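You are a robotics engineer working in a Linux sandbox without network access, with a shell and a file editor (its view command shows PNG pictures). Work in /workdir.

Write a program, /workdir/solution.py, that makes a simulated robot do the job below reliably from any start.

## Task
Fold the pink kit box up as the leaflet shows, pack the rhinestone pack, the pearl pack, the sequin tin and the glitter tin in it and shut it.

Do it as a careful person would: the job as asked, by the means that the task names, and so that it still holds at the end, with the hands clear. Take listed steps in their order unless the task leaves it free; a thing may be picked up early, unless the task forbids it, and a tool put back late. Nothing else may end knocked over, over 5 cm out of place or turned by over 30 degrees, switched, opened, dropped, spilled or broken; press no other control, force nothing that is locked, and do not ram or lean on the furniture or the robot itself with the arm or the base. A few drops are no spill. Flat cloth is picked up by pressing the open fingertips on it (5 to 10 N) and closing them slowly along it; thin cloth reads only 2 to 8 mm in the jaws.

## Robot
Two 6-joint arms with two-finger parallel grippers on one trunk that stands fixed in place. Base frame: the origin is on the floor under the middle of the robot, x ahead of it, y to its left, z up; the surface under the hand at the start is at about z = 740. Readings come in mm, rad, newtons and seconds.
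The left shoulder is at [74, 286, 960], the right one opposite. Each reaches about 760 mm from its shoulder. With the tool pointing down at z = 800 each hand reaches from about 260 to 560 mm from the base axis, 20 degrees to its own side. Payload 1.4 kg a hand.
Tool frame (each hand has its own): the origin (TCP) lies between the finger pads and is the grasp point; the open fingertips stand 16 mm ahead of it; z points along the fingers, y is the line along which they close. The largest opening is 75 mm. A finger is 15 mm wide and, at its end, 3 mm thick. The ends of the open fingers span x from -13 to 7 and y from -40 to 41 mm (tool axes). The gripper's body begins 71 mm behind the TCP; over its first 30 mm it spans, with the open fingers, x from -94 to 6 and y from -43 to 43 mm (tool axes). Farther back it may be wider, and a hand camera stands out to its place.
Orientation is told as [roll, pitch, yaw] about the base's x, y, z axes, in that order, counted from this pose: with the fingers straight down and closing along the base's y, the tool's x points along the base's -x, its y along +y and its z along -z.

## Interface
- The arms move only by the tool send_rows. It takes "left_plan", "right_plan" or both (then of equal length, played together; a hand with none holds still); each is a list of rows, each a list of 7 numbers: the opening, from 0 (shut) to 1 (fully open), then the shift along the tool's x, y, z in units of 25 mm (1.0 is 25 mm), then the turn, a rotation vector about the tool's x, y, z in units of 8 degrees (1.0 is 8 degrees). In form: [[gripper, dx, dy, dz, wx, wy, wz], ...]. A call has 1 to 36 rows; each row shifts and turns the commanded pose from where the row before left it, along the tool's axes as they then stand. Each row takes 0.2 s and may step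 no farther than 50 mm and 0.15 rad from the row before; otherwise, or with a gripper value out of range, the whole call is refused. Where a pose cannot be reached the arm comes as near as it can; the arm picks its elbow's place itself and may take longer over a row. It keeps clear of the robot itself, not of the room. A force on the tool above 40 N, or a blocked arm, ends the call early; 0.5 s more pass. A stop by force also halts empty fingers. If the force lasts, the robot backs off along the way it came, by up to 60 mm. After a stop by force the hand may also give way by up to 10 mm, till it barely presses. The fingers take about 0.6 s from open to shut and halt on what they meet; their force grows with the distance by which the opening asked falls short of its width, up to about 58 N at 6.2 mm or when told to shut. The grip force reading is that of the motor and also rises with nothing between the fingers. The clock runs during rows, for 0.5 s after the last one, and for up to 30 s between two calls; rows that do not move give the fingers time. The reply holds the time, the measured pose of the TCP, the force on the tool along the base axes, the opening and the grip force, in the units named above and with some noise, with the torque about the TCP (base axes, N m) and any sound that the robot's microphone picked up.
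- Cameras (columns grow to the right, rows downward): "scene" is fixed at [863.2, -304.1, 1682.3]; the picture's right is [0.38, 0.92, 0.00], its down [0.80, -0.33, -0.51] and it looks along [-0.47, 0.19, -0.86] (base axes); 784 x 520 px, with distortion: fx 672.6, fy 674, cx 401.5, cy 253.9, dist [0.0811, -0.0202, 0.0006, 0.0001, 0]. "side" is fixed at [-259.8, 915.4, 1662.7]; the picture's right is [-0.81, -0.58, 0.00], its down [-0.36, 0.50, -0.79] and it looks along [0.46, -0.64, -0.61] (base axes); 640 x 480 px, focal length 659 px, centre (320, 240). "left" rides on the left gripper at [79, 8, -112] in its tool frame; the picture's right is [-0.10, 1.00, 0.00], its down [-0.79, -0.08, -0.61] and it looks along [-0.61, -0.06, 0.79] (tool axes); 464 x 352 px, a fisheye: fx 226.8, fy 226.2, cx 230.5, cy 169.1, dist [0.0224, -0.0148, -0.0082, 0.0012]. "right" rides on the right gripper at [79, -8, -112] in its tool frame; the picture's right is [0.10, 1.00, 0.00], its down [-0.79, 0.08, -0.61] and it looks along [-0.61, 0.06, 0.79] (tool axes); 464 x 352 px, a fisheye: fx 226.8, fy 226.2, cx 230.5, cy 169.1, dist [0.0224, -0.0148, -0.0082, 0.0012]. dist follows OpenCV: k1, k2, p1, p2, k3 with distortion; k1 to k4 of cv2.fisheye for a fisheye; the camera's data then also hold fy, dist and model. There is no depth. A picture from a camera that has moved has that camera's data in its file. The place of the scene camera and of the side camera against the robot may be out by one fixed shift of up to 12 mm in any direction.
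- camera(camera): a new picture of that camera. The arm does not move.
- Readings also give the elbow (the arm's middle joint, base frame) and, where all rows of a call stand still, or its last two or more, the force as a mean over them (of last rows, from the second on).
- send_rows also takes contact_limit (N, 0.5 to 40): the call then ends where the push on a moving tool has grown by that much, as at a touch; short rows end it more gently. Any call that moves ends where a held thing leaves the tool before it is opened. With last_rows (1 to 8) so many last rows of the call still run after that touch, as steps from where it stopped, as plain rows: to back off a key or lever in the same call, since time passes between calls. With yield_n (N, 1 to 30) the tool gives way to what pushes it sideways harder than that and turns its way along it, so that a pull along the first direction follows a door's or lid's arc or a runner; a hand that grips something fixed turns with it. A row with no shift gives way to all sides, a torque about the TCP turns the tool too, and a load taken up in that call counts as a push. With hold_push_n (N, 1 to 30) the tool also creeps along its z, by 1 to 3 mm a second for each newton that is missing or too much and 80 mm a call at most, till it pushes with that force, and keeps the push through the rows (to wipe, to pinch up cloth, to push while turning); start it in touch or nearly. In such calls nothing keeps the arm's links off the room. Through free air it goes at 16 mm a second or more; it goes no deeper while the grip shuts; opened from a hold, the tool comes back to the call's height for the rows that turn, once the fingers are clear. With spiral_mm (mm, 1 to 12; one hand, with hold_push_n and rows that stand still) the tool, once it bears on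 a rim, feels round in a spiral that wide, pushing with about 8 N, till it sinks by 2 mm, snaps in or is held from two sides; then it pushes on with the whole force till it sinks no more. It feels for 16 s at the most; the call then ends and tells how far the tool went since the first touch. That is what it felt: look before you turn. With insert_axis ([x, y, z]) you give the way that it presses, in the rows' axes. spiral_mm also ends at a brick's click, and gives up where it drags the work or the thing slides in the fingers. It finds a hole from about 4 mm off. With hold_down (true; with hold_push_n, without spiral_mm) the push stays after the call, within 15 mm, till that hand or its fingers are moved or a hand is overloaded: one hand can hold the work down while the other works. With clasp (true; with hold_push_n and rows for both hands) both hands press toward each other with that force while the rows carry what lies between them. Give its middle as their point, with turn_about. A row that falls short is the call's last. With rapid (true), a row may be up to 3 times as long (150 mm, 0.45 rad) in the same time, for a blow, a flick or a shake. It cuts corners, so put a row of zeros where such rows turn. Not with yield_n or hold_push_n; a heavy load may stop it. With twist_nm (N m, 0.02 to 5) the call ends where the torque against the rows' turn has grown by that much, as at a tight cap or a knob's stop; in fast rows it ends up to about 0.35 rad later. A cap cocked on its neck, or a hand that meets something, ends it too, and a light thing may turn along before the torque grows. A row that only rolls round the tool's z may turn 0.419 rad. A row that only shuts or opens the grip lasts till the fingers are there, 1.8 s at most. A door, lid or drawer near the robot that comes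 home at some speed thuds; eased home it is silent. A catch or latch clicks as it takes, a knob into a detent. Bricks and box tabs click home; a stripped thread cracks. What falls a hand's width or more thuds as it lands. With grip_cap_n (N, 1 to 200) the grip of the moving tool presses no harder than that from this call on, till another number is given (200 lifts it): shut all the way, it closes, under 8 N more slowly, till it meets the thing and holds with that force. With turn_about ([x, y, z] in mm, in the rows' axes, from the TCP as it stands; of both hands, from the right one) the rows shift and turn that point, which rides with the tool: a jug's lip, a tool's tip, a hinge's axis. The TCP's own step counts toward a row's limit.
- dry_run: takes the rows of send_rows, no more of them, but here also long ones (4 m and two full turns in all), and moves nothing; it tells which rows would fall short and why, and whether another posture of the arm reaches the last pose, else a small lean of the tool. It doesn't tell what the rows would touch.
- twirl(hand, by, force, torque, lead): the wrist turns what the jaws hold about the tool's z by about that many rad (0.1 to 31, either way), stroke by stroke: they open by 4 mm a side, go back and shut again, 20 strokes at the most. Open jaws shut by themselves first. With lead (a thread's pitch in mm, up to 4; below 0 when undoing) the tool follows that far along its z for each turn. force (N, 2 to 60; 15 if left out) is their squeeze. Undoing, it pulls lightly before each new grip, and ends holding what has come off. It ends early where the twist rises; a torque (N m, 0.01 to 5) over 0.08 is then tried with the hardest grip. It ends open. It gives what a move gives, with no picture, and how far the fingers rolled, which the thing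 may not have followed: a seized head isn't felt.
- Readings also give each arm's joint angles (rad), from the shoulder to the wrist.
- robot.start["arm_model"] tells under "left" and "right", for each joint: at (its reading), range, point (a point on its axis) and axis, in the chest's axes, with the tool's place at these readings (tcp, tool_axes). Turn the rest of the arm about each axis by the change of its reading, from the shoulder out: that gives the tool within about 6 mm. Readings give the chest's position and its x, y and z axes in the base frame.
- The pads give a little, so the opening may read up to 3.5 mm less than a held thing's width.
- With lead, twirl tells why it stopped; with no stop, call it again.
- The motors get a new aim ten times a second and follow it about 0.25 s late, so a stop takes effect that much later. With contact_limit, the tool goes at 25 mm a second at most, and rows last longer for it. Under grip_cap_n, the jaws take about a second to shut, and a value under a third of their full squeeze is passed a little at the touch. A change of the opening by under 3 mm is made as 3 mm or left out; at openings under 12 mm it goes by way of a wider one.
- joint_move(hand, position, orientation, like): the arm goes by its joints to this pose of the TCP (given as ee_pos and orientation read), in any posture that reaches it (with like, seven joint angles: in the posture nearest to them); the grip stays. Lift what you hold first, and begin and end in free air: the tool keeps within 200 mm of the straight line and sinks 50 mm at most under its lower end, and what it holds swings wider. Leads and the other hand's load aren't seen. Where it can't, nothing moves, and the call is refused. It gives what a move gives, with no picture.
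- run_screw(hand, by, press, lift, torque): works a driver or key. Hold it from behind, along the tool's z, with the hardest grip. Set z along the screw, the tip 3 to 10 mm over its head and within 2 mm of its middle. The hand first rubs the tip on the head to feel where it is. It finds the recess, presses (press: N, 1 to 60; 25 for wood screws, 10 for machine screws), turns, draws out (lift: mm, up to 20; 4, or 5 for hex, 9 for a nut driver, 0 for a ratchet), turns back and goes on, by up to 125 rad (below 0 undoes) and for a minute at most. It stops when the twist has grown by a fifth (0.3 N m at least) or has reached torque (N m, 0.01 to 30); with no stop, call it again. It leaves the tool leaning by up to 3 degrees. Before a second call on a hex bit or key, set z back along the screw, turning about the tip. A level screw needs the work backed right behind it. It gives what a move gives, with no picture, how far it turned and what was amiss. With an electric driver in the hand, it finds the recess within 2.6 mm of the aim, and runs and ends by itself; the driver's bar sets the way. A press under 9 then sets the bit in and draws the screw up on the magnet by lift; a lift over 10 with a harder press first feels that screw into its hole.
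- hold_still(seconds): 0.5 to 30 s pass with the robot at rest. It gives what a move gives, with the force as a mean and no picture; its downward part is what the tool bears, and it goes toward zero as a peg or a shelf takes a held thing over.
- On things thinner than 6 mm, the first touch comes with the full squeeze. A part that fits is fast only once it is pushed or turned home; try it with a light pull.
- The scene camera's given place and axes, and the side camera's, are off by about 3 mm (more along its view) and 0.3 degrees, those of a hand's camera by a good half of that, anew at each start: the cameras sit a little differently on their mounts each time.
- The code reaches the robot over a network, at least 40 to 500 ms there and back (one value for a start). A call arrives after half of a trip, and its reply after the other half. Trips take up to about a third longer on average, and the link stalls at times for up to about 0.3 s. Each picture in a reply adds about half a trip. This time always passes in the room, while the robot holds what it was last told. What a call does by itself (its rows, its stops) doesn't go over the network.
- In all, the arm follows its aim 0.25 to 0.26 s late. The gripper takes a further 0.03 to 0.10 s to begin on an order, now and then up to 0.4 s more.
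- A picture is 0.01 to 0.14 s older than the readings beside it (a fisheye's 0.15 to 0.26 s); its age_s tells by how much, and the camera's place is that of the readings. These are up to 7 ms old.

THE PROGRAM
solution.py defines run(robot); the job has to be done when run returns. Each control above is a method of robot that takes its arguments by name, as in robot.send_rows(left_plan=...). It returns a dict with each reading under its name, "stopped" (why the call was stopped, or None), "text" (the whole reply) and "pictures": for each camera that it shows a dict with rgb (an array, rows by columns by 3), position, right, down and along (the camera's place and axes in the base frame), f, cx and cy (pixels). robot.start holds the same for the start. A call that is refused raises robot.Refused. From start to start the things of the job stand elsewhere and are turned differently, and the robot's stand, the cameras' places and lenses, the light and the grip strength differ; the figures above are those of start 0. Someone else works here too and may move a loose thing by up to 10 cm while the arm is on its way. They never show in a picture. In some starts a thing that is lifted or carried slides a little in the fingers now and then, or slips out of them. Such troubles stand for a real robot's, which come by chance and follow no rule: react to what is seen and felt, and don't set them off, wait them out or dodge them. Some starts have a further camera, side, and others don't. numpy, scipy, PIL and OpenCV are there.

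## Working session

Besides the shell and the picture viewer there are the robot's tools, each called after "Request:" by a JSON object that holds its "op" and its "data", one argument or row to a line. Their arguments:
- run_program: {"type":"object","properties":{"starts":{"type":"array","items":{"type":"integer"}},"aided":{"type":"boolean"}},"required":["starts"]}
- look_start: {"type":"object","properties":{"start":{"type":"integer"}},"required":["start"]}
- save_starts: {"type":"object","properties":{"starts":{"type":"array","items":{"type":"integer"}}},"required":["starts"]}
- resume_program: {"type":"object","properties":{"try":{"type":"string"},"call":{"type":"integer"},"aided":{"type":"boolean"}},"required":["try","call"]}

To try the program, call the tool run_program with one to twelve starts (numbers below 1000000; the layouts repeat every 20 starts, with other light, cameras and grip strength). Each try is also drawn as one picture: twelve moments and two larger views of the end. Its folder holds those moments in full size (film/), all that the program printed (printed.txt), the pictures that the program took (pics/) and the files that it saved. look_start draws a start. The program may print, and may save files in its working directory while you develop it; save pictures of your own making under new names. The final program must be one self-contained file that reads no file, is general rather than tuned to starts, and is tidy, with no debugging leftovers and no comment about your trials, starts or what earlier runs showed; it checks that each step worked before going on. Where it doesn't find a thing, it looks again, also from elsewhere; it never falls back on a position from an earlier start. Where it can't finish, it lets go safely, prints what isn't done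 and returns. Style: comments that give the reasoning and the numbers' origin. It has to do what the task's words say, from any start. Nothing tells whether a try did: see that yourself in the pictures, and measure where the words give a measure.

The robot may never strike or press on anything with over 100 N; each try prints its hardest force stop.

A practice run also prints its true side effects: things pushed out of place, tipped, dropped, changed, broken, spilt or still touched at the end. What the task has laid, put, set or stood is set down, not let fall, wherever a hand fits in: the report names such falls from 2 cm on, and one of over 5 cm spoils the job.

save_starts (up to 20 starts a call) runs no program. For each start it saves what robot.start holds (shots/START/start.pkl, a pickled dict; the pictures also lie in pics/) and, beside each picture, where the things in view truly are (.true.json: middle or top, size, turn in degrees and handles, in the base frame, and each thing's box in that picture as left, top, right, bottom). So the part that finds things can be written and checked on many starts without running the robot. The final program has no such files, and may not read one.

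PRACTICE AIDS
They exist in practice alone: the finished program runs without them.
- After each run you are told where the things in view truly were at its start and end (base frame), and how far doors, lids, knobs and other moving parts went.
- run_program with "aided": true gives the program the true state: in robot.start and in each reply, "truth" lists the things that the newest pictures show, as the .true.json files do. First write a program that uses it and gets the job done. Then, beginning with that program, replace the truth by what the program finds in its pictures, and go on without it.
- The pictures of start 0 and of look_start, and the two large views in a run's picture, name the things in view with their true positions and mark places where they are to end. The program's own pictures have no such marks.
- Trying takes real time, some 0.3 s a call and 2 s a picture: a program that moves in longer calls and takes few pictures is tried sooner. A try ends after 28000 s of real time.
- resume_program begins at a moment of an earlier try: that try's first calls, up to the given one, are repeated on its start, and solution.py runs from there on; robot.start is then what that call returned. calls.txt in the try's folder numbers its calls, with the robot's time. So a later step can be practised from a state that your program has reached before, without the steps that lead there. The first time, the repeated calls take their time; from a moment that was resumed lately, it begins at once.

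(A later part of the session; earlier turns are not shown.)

```bash
cd /workdir && ls && wc -l *.py && cat e17.py
```

```text
__pycache__
a1.py
a10.py
a11.py
a2.py
a3.py
a4.py
a5.py
a6.py
a7.py
a8.py
a9.py
arm.py
arm_old.py
b1.py
box.py
cal19.pkl
caldata.pkl
cam.py
camc.py
dev.py
dev0.py
dev2.py
dev3.py
dev4.py
e1.py
e10.py
e11.py
e12.py
e13.py
e14.py
e15.py
e16.py
e17.py
e2.py
e3.py
e4.py
e5.py
e6.py
e7.py
e8.py
e9.py
flat.py
geo.py
head.py
jl.py
kin.py
lib.py
lib0.py
lv.py
mk.sh
mock.py
pics
runs
see.py
sh.py
shots
solution.py
start0
tr.py
v
vt.py
    22 a1.py
    21 a10.py
    17 a11.py
    53 a2.py
    24 a3.py
    34 a4.py
    14 a5.py
    31 a6.py
    29 a7.py
    16 a8.py
    19 a9.py
   231 arm.py
   162 arm_old.py
     6 b1.py
    64 box.py
    28 cam.py
    47 camc.py
   132 dev.py
    22 dev0.py
   111 dev2.py
   119 dev3.py
    51 dev4.py
    36 e1.py
     7 e10.py
     8 e11.py
    26 e12.py
    12 e13.py
     9 e14.py
     6 e15.py
    14 e16.py
    10 e17.py
    21 e2.py
     9 e3.py
    17 e4.py
    18 e5.py
    28 e6.py
    15 e7.py
    34 e8.py
    17 e9.py
    35 flat.py
    92 geo.py
     8 head.py
     6 jl.py
    54 kin.py
  1062 lib.py
    82 lib0.py
    14 lv.py
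    43 mock.py
   172 see.py
    12 sh.py
  1073 solution.py
     7 tr.py
    27 vt.py
  4227 total
def run(robot):
    D=resume(robot);a=D.R;D.L.lost=D.R.lost=True;F=D.box.crease('front wall');D.busy=None
    try:
        D.park(D.L);P=lambda z:pose(F[:3,:3]@lean(180),np.zeros(3))
        G=lambda z:pinch_pose(F,0,-1,0,0,0,-5.5,z)
        D.go(a,G(75),grip=0,rows=3);fresh(D,a);a.touch=TIP;a.to(G(56),4,-2*Z).to(push=-22*Z);D.play();D.wait(1);D.tell('pressed','right');a.to(push=0*Z).to(G(90),12);D.play();D.tell('free','right')
        fold(D,'lid flap',88,152,10);D.mark('a')
        fold(D,'left lid wing',82,142,10);fold(D,'right lid wing',82,142,10);D.park(D.L);D.tell('end');D.mark('b')
    except Failed as e: print('NOTE',e)
    finally: D.save()
```

Request:
{"op": "resume_program", "data": {
  "try": "034_start10",
  "call": 400,
  "aided": true
}}

```text
start 10: the program ran to its end; ended at 1103 s after 120 calls; force stops 1, the hardest at 40 N; side effects: kit box lid is still touched; picture: runs/035_start10/film.png
truly, at the start (base frame, mm): pink kit box middle [385.0, 65.0, 750.0], turned -1.0 degrees; rhinestone pack middle [365.0, -179.0, 758.0], turned 112.0 degrees; pink kit box inside top [385.0, 67.0, 752.0], turned -1.0 degrees; pearl pack middle [265.0, -118.0, 758.0], turned -83.0 degrees; sequin tin middle [279.0, -210.0, 758.0], turned -78.0 degrees; glitter tin middle [260.0, -299.0, 758.0], turned 15.0 degrees; pink kit box left side middle [277.0, 67.0, 750.0], turned to -0.0 degrees (shut 90.0, open 0.0); pink kit box left front ear middle [275.0, -46.0, 750.0], turned to -0.0 degrees (shut 90.0, open 0.0); pink kit box front wall middle [383.0, -48.0, 750.0], turned to -0.0 degrees (shut 90.0, open 0.0); teal project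 board middle [385.0, 67.0, 744.0], turned -91.0 degrees; pink kit box wall top middle [383.0, -78.0, 750.0], turned to -0.0 degrees (shut 90.0, open 0.0); pink kit box left back ear middle [278.0, 179.0, 750.0], turned to 0.0 degrees (shut 90.0, open 0.0); pink kit box inner wall middle [382.0, -107.0, 750.0], turned to -0.0 degrees (shut 90.0, open 0.0); pink kit box back wall middle [386.0, 179.0, 750.0], turned to -0.0 degrees (shut 90.0, open 0.0); pink kit box right side middle [493.0, 64.0, 750.0], turned to -0.0 degrees (shut 90.0, open 0.0); pink kit box right front ear middle [491.0, -49.0, 750.0], turned to -0.0 degrees (shut 90.0, open 0.0)
truly, at the end (base frame, mm): pink kit box middle [356.0, 58.0, 751.0], turned 2.0 degrees; rhinestone pack middle [365.0, -179.0, 758.0], turned 112.0 degrees; pink kit box inside top [356.0, 60.0, 752.0], turned 2.0 degrees; pearl pack middle [245.0, -118.0, 758.0], turned -88.0 degrees; sequin tin middle [279.0, -211.0, 758.0], turned -78.0 degrees; glitter tin middle [260.0, -299.0, 758.0], turned 15.0 degrees; pink kit box left lid wing middle [254.0, 280.0, 760.0], turned to 27.2 degrees (shut 90.0, open 0.0); pink kit box lid middle [350.0, 279.0, 750.0], turned to 0.1 degrees (shut 90.0, open 0.0); pink kit box lid flap middle [348.0, 359.0, 772.0], turned to 93.7 degrees (shut 90.0, open 0.0); pink kit box back wall middle [353.0, 171.0, 750.0], turned to -0.1 degrees (shut 90.0, open 0.0); pink kit box left back ear middle [301.0, 139.0, 777.0], turned to 91.9 degrees (shut 90.0, open 0.0); pink kit box right lid wing middle [447.0, 285.0, 751.0], turned to 0.3 degrees (shut 90.0, open 0.0); pink kit box right back ear middle [406.0, 143.0, 778.0], turned to 90.2 degrees (shut 90.0, open 0.0); pink kit box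 left side middle [274.0, 56.0, 777.0], turned to 89.2 degrees (shut 90.0, open 0.0); teal project board middle [385.0, 67.0, 744.0], turned -91.0 degrees; pink kit box right side middle [438.0, 60.0, 777.0], turned to 88.8 degrees (shut 90.0, open 0.0)
truly, parts that move: pink kit box left side turns from 90 (shut) to 0 (open) degrees: -0 at the start, -0 to 91.6 on the way, 89.2 at the end; pink kit box left front ear turns from 90 (shut) to 0 (open) degrees: -0 at the start, -0 to 89.6 on the way, 89.6 at the end; pink kit box front wall turns from 90 (shut) to 0 (open) degrees: -0 at the start, -0 to 90 on the way, 89.5 at the end; pink kit box wall top turns from 90 (shut) to 0 (open) degrees: -0 at the start, -0 to 82 on the way, 82 at the end; pink kit box left back ear turns from 90 (shut) to 0 (open) degrees: 0 at the start, 0 to 92.7 on the way, 91.9 at the end; pink kit box inner wall turns from 90 (shut) to 0 (open) degrees: -0 at the start, -0 to 111 on the way, 97.1 at the end; pink kit box back wall turns from 90 (shut) to 0 (open) degrees: -0 at the start, -0.3 to 1.6 on the way, -0.1 at the end; pink kit box right side turns from 90 (shut) to 0 (open) degrees: -0 at the start, -0 to 88.9 on the way, 88.8 at the end
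   resync None [-2.9 -0.4  1.2]
pressed (355 87 2) wt=82.0 iw=97.2 fw=89.5 lfe=89.6 rfe=89.6 ls=89.7 rs=88.8 lbe=92.6
free (355 87 2) wt=82.0 iw=97.1 fw=89.5 rfe=89.6 rs=88.8 ls=89.7 lbe=92.6 rbe=90.8
lid flap
  choose l 0 1 0 17    resync None [ 1.9 -0.7  1.8]
[0.85 [-3.8 -0.4] +0.6] 11 | 10 8 6 is 19.4 aim 20 d 13 w 57 N 22 -> 6.6 drift -0
  choose l 0 1 0 36 [0.89 [-5.1  0.5] +0.0] 4 12 | 10 8 4 6 2 7 3 4 is 52.4 aim 55 d 9 w 48 N 22 -> 27.8 drift -1
  choose l 0 1 0 36 STOP stopped in row 23 (left hand): the held thing left the tool; the commanded  []
[0.80 [-2.8 -0.3] +0.0] 11 | is 101.3 aim 136 d 28 w 19 N -0 -> 61.0 drift -12
  choose l 0 1 0 32    resync None [ 4.7 -4.8  4.7]
[0.92 [-3.2  0.6] +1.5] is 23.5 aim 152 d 47 w 24 N 22 -> 25.0 drift -13
  choose l 0 1 0 36 [0.86 [-3.1 -0.7] -1.0] 11 | is 124.1 aim 135 d 27 w 19 N 22 -> 71.7 drift -2
  choose l 0 1 0 32 [0.82 [-1.8  0.7] +15.3] is 157.6 aim 152 d 55 w 32 N 22 -> 109.1 drift 0
MARK a 457
left lid wing
  choose l 5 -1 -24 17 [0.85 [-2.2  1.2] -6.2] 0 0 9 14 | 14 13 10 8 is 23.4 aim 26 d 11 w 47 N 22 -> 2.4 drift -1
  choose l 5 -1 -24 17 [0.84 [-2.2  0.8] -7.6] 1 0 2 12 | 11 10 8 6 is 32.2 aim 28 d 13 w 47 N 22 -> 6.6 drift -1
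  choose l -10 -1 -24 36 [0.70 [-1.6  1.4] -18.3] 14 | 0 0 2 8 4 6 3 4 is 44.5 aim 55 d 8 w 47 N 22 -> 4.6 drift -2
  choose l -10 -1 -24 36 [0.69 [-1.5  0.5] -11.2] 5 0 0 5 | 8 5 7 3 is 44.7 aim 28 d 4 w 47 N 22 -> 11.6 drift -0
  choose l -10 -1 -24 36 [0.70 [-0.5  0.7] -12.9] 0 0 11 | 8 3 6 2 6 2 is 54.4 aim 43 d 5 w 47 N 22 -> 14.3 drift -2
  choose l 5 -1 -12 36 STOP None [('left ', "row 15 (row 15: the arm would meet the robot's body; short by 4.0 mm and 0.017 rad)")]
NOTE short
```

View /workdir/runs/035_start10/film.png

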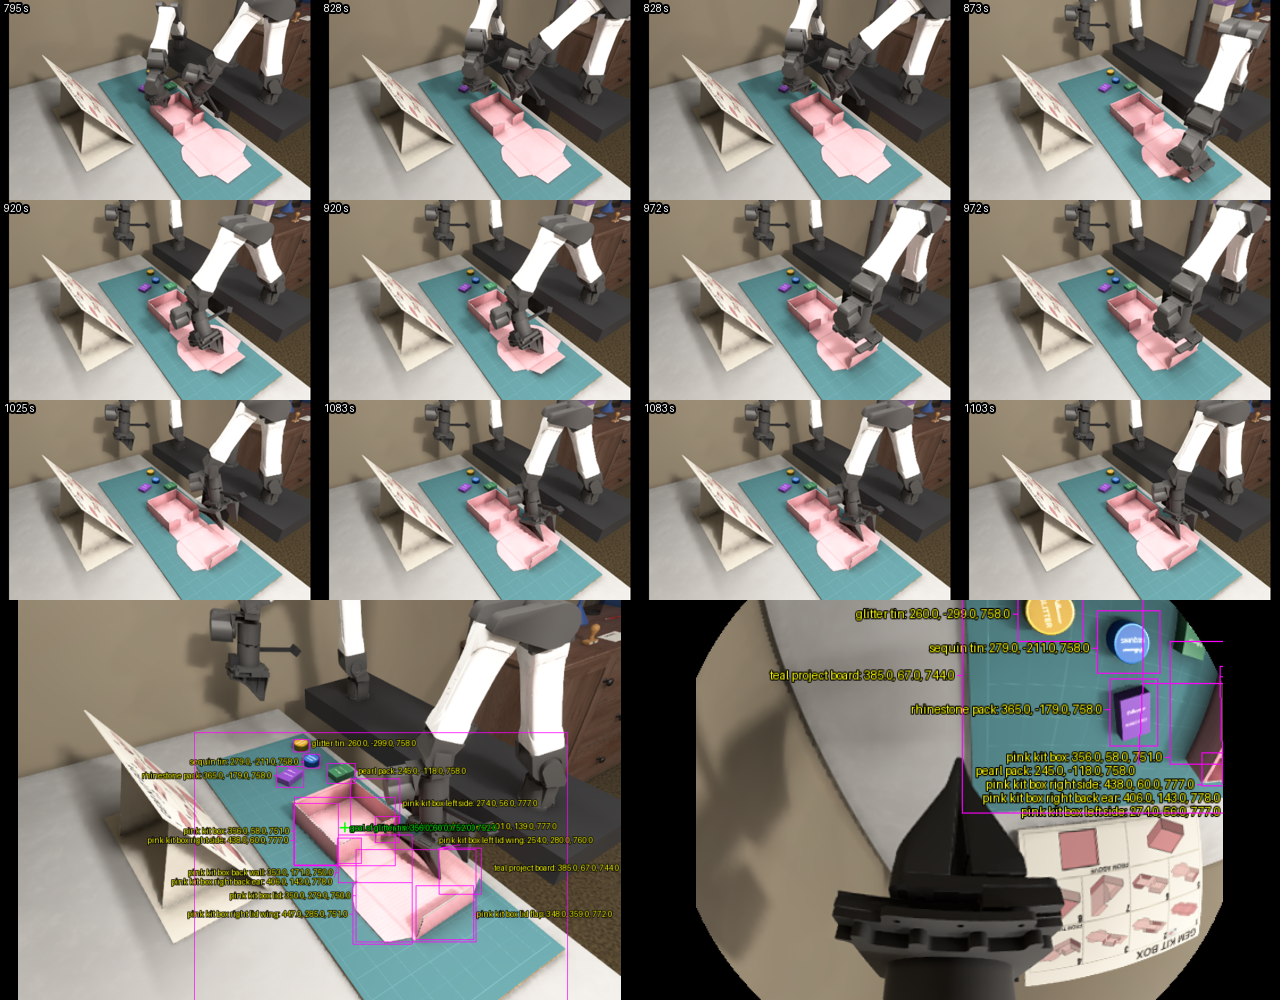

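```bash
cd /workdir && cat head.py geo.py arm.py
```

```text
import math

import cv2
import numpy as np
from scipy.ndimage import map_coordinates
from scipy.optimize import least_squares
from scipy.spatial.transform import Rotation

# ---------------------------------------------------------------- geometry

X, Y, Z = np.eye(3)
DOWN = np.diag([-1.0, 1.0, -1.0])  # the tool's axes at orientation [0, 0, 0]


class Failed(Exception):
    """A step cannot be done, or did not work."""


def unit(v):
    v = np.asarray(v, float)
    return v / np.linalg.norm(v, axis=-1, keepdims=True)


def expm(w):
    return Rotation.from_rotvec(w).as_matrix()


def rotvec(R):
    return Rotation.from_matrix(R).as_rotvec()


def spin(axis, angle):
    """Rotation(s) about the x, y or z axis (0, 1, 2), in rad."""
    angle = np.asarray(angle, float)
    R = np.zeros(angle.shape + (3, 3))
    i, j = (axis + 1) % 3, (axis + 2) % 3
    R[..., axis, axis] = 1
    R[..., i, i] = R[..., j, j] = np.cos(angle)
    R[..., j, i] = np.sin(angle)
    R[..., i, j] = -R[..., j, i]
    return R


def rot(axis, degrees):
    return expm(np.multiply.outer(np.radians(degrees), unit(axis)))


def pose(R, p):
    R, p = np.asarray(R, float), np.asarray(p, float)
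    T = np.zeros(np.broadcast_shapes(R.shape[:-2], p.shape[:-1]) + (4, 4))
    T[..., :3, :3], T[..., :3, 3], T[..., 3, 3] = R, p, 1
    return T


def shift(p):
    return pose(np.eye(3), p)


def twist(x):
    return pose(expm(x[3:]), x[:3])


def inv(T):
    R = np.swapaxes(T[..., :3, :3], -1, -2)
    return pose(R, -(R @ T[..., :3, 3:])[..., 0])


def app(T, p):
    """Point(s) p moved by the pose(s) T."""
    p = np.asarray(p, float)
    if p.ndim == 1:
        return T[..., :3, :3] @ p + T[..., :3, 3]
    return p @ np.swapaxes(T[..., :3, :3], -1, -2) + T[..., None, :3, 3]


def square(M):
    """The rotation nearest to a matrix of rounded axes."""
    U, _, V = np.linalg.svd(M)
    return U @ V


def between(A, B, t):
    """Pose(s) at the fraction(s) t of the straight way from A to B."""
    turn = np.multiply.outer(t, rotvec(A[:3, :3].T @ B[:3, :3]))
    return pose(A[:3, :3] @ expm(turn), A[:3, 3] + np.multiply.outer(t, B[:3, 3] - A[:3, 3]))


def gap(A, B):
    """Distance (mm) and angle (rad) between two poses."""
    return np.linalg.norm(A[:3, 3] - B[:3, 3]), np.linalg.norm(rotvec(A[:3, :3].T @ B[:3, :3]))


def heading(v):
    return math.degrees(math.atan2(v[1], v[0]))


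def wrap(degrees):
    return (degrees + 180) % 360 - 180


# ---------------------------------------------------------------- the arms

JOINTS = [0, 1, 3, 4, 5, 6]  # the third of the seven readings is a dummy
AXES = (2, 1, 1, 1, 0, 2)  # yaw, three pitches, swing, roll
STIFFNESS = np.array([80, 80, 80, 10, 10, 10])  # N m per rad of the joints' servos
LAG = np.array([4, 15, 11, 10, 8, 7]) / 1000  # rad by which friction holds each joint back
TIP = np.array([-2.5, 0, 16])  # the middle of the fingertips' ends, in tool axes

# The readings come from the motors, so the true hand lies elsewhere. What explains that, with the
# spread expected of each part: joint zeros, joint scales, sag (rad per m of lever), backlash,
# the place of the arm's foot and that of the tool.
ERROR_SPREAD = np.r_[[0.03, 0.03, 0.03, 0.07, 0.05, 0.05], [0.008] * 6, [0.01, 0.02, 0.02, 0.08, 0.08, 0.08],
                     [0.0015] * 6, [25.0] * 3, [0.012] * 3, [1.5] * 3, [0.006] * 3]
ERROR_MEAN = np.r_[[0, 0.01, 0.01, 0.04, 0, 0], [0] * 12, [-0.0027, -0.001, -0.001, -0.0015, -0.0005, -0.0005],
                   [20, 0, 0], [0] * 9]

# Balls that cover an arm: link (upper arm, forearm, two wrist links), place on the link, radius.
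ARM_BALLS = np.array([
    [1, 130, 0, 0, 35], [1, 200, 0, 0, 35], [1, 264, 0, 0, 45], [2, 40, 0, 40, 40], [2, 90, 0, 38, 32],
    [2, 140, 0, 22, 35], [2, 195, 0, 12, 32], [2, 255, 0, -2, 49], [3, 39, 0, -26, 28], [3, 70, 0, -79, 34],
    [3, 19, 0, -79, 31], [4, 0, 0, 0, 33], [4, 0, 0, -32, 32]], float)
# Balls that cover the hand, in tool axes: place, radius, and how the ball moves with the jaws.
HAND_BALLS = np.array(
    [[-42, 0, -108, 32, 0], [84, 0, -116, 14, 0], [55, 0, -122, 8, 0], [25, 0, -128, 8, 0]]
    + [[x, s * y, z, r, s * jaw] for s in (1, -1) for x, y, z, r, jaw in [
        (-78, 27, -86, 17, 0), (-44, 27, -86, 17, 0), (-10, 27, -86, 17, 0),
        (-6, 14, -58, 14, 1), (-32, 13, -58, 14, 1), (-58, 11, -60, 13, 1), (-84, 9, -62, 11, 1),
        (-4, 9, -34, 10, 1), (-22, 8, -32, 10, 1), (-40, 7, -40, 9, 1),
        (0, 5, -14, 6, 1), (-12, 5, -14, 6, 1), (-24, 5, -17, 6, 1), (1, 3, 0, 4, 1), (-13, 3, -1, 4, 1)]], float)


class Arm:
    """One arm: its kinematics, its errors as far as they are known, and what it was last told."""

    def __init__(self, start, hand):
        self.hand, self.side = hand, 1 if hand == "left" else -1
        self.take_model(start["arm_model"][hand], pose(square(np.array(start["chest axes"]).T), start["chest position"]))
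        self.set_errors(np.zeros(len(ERROR_MEAN)))
        self.grip = 75.0
        self.touch = TIP  # where on the tool it pushes
        self.way = np.zeros(6)  # the way each joint last turned
        self.shots = []
        self.read(start)
        self.rebase()

    def take_model(self, model, chest):
        """Brings the given joints into the form: yaw, three pitches in one plane, swing, roll."""
        points = app(chest, np.array(model["point"])[JOINTS])
        axes = unit(np.array(model["axis"])[JOINTS] @ chest[:3, :3].T)
        tool = chest @ pose(square(np.array(model["tool_axes"]).T), model["tcp"])
        self.q0, self.limits = np.array(model["at"])[JOINTS], np.array(model["range"])[JOINTS]
        out = np.cross(axes[1], Z)
        out *= np.sign(out @ (points[3] - points[0]))
        self.foot = points[0] * [1, 1, 0]
        plane = pose(spin(2, math.atan2(out[1], out[0])), self.foot)
        p, a, tool = app(inv(plane), points), axes @ plane[:3, :3], inv(plane) @ tool
        forward = a[4] * np.sign(a[4] @ (p[4] - p[3]))
        wrist = p[4] + forward * (forward @ (p[5] - p[4]))  # where the last two axes cross
        pitch = [math.atan2(-v[2], v[0]) for v in (p[2] - p[1], p[3] - p[2], forward)]
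        hand = spin(1, -pitch[2]) @ tool[:3, :3] @ DOWN
        self.t0 = np.array([math.atan2(out[1], out[0]), pitch[0], pitch[1] - pitch[0], pitch[2] - pitch[1],
                            math.atan2(-hand[1, 2], hand[2, 2]), math.atan2(-hand[0, 1], hand[0, 0])])
        self.sign = np.sign([a[0, 2], a[1, 1], a[2, 1], a[3, 1], a[4] @ forward, -a[5] @ tool[:3, 2]])
        self.steps = np.array([self.foot, p[1] * [1, 0, 1], X * np.linalg.norm(p[2] - p[1]), X * np.linalg.norm(p[3] - p[2]),
                               spin(1, -pitch[2]) @ (wrist - p[3]) * [1, 0, 1], np.zeros(3)])
        self.tool = np.eye(4)
        self.tool = inv(self.links(self.q0)[5]) @ plane @ tool

    def set_errors(self, e):
        self.errors = e
        self.backlash = e[18:24]
        self.foot_error = shift(self.foot + 900 * Z) @ twist(e[24:30]) @ shift(-self.foot - 900 * Z)
        self.tool_error = twist(e[30:36])

    def read(self, reply):
        self.motors = np.array(reply[self.hand + "_joint angles"])[JOINTS]
        self.width = reply[self.hand + "_width"]
        self.force = np.array(reply[self.hand + "_force"])

    def rebase(self):
        """After a stop the robot takes the measured pose as its command."""
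        self.q_goal = self.q_sent = self.q
        self.queue, self.push, self.trim = [], np.zeros(3), np.zeros(6)
        self.q_command = self.motors.copy()
        self.command = self.nominal(self.motors)

    @property
    def q(self):
        return self.motors + self.backlash * self.way

    @property
    def pose(self):
        return self.fk(self.q)

    @property
    def goal(self):
        return self.fk(self.q_goal)

    def links(self, q):
        t = self.t0 + self.sign * (np.asarray(q) - self.q0)
        frames, T = [], np.eye(4)
        for i, axis in enumerate(AXES):
            T = T @ pose(spin(axis, t[..., i]), self.steps[i])
            frames.append(T)
        return frames

    def nominal(self, q):
        """The tool's pose as the robot reckons it."""
        return self.links(q)[5] @ self.tool

    def levers(self, q):
        """Lever (m) of the hand's weight about each joint."""
        frames = self.links(q)
        weight = app(frames[5] @ self.tool, [-35, 0, -110])
        return self.sign * np.stack([(np.cross(weight - T[..., :3, 3], -Z) * T[..., :3, axis]).sum(-1)
                                     for T, axis in zip(frames, AXES)], -1) / 1000

    def bend(self, q):
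        e = self.errors
        return e[:6] + e[6:12] * (q - self.q0) + e[12:18] * self.levers(q)

    def true_links(self, q):
        return [self.foot_error @ T for T in self.links(q + self.bend(q))]

    def fk(self, q):
        """The tool's true pose."""
        return self.true_links(q)[5] @ self.tool @ self.tool_error

    def ik(self, G):
        """Joint angles for true pose(s), and how far (rad) they stay from the joints' ends."""
        F = inv(self.foot_error) @ G @ inv(self.tool @ self.tool_error)
        w = F[..., :3, 3] - self.foot
        yaw = np.arctan2(w[..., 1], w[..., 0])
        R = spin(2, -yaw) @ F[..., :3, :3]
        pitch = np.arctan2(R[..., 0, 2], R[..., 2, 2])
        swing = np.arcsin(np.clip(-R[..., 1, 2], -1, 1))
        roll = np.arctan2(R[..., 1, 0], R[..., 1, 1])
        offset = spin(1, pitch) @ self.steps[4] + self.steps[1]
        out, down = np.hypot(w[..., 0], w[..., 1]) - offset[..., 0], offset[..., 2] - w[..., 2]
        l1, l2 = self.steps[2, 0], self.steps[3, 0]
        stretch = (out ** 2 + down ** 2 - l1 ** 2 - l2 ** 2) / (2 * l1 * l2)
        elbow = np.arccos(np.clip(stretch, -1, 1))
        shoulder = np.arctan2(down, out) - np.arctan2(l2 * np.sin(elbow), l1 + l2 * np.cos(elbow))
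        t = np.stack([yaw, shoulder, elbow, pitch - shoulder - elbow, swing, roll], -1)
        true = self.q0 + self.sign * (t - self.t0)
        q = true - self.bend(true - self.bend(true))
        spare = np.minimum(q - self.limits[:, 0], self.limits[:, 1] - q).min(-1)
        return q, np.minimum(spare, 3 * (0.97 - stretch))  # a straight elbow counts as an end

    def balls(self, q, width, nominal=False):
        """Middles and radii of the balls that cover arm and hand."""
        frames = self.links(q) if nominal else self.true_links(q)
        arm = [app(frames[int(b[0])], b[1:4])[..., None, :] for b in ARM_BALLS]
        hand = HAND_BALLS[:, :3] + np.outer(HAND_BALLS[:, 4] * width / 2, Y)
        return np.concatenate(arm + [app(frames[5] @ self.tool, hand)], -2), np.r_[ARM_BALLS[:, 4], HAND_BALLS[:, 3]]

    def line(self, A, B, step):
        """Joint angles, one set a row, along the straight line between two poses."""
        distance, angle = gap(A, B)
        n = max(1, math.ceil(distance / step - 0.05), math.ceil(angle / min(0.1, step / 100)))
        q, spare = self.ik(between(A, B, np.arange(1, n + 1) / n))
        if spare.min() < 0.035:
            raise Failed(f"the {self.hand} arm does not reach {B[:3, 3].round()}")
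        return list(q)

    def swing(self, q0, q1, step=40):
        """Joint angles, one set a row, straight in the joints."""
        distance, angle = gap(self.fk(q0), self.fk(q1))
        n = max(1, math.ceil(1.2 * distance / step), math.ceil(angle / 0.09), math.ceil(np.abs(q1 - q0).max() / 0.1))
        return list(np.linspace(q0, q1, n + 1)[1:])

    def add(self, path, push=None, grip=None):
        """Queues these joint angles. The push (N) and the opening (mm) change evenly on the way."""
        start = np.r_[self.push, self.grip]
        self.push = self.push if push is None else np.asarray(push, float)
        self.grip = self.grip if grip is None else grip
        for q, rest in zip(path, np.linspace(start, np.r_[self.push, self.grip], len(path) + 1)[1:]):
            self.queue.append((q, rest[:3], rest[3]))
        self.q_goal = self.queue[-1][0]
        return self

    def to(self, G=None, step=30, push=None, grip=None, rows=1):
        """Queues a straight move, in rows that change the push by 3 N at most."""
        A = self.goal
        G = A if G is None else G
        rows = max(rows, 0 if push is None else math.ceil(np.linalg.norm(push - self.push) / 3))
        path = self.line(A, G, step)
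        if len(path) < rows:
            path = list(self.ik(between(A, G, np.arange(1, rows + 1) / rows))[0])
        return self.add(path, push, grip)

    def give(self, q, push):
        """How far the soft joints are bent by pushing with this force at the fingertip."""
        frames = self.true_links(q)
        tip = app(frames[5] @ self.tool, self.touch)
        torques = [(np.cross(tip - T[..., :3, 3], push) * T[..., :3, axis]).sum(-1) for T, axis in zip(frames, AXES)]
        return self.sign * np.stack(torques, -1) / 1000 / STIFFNESS

    def rows(self, count):
        """The next rows of the queue. Each joint is told more by what friction, backlash and the push take."""
        rows, steps, self.queue = [], self.queue[:count], self.queue[count:]
        for q, push, grip in steps + steps[-1:] * (count - len(steps)):
            self.way = np.clip(self.way + (q - self.q_sent) / 0.002, -1, 1)
            self.q_sent = q
            self.q_command = np.clip(q + (LAG - self.backlash) * self.way + self.give(q, push) + self.trim,
                                     self.limits[:, 0] + 0.02, self.limits[:, 1] - 0.02)
            T = self.nominal(self.q_command)
            distance, angle = gap(self.command, T)
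            T = between(self.command, T, min(1, 49 / max(distance, 1e-6), 0.147 / max(angle, 1e-6)))
            step, self.command = inv(self.command) @ T, T
            rows.append([float(v) for v in np.r_[np.clip(grip / 75, 0, 1), step[:3, 3] / 25,
                                                 np.degrees(rotvec(step[:3, :3])) / 8]])
        return rows

    def calibrate(self):
        """Fits the errors to the shots: tool poses seen by the hand camera, each with its weight matrix."""
        motors, ways, seen, weights = (np.array(x) for x in zip(*self.shots))
        unseen, at_start = inv(seen), self.nominal(self.q0)[:3, 3]

        def misfit(x):
            self.set_errors(ERROR_MEAN + x * ERROR_SPREAD)
            T = self.fk(np.vstack([motors + self.backlash * ways, self.q0]))
            D = unseen @ T[:-1]
            e = weights @ np.concatenate([D[:, :3, 3], rotvec(D[:, :3, :3])], 1)[..., None]
            # In the start posture the fingertips are only some millimetres from their reading.
            return np.r_[e.ravel(), (T[-1, :3, 3] - at_start) / 7, x]

        fit = least_squares(misfit, (self.errors - ERROR_MEAN) / ERROR_SPREAD, loss="soft_l1", f_scale=2.5)
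        return np.linalg.norm(misfit(fit.x)[:6 * len(seen)].reshape(-1, 6), axis=1)
```

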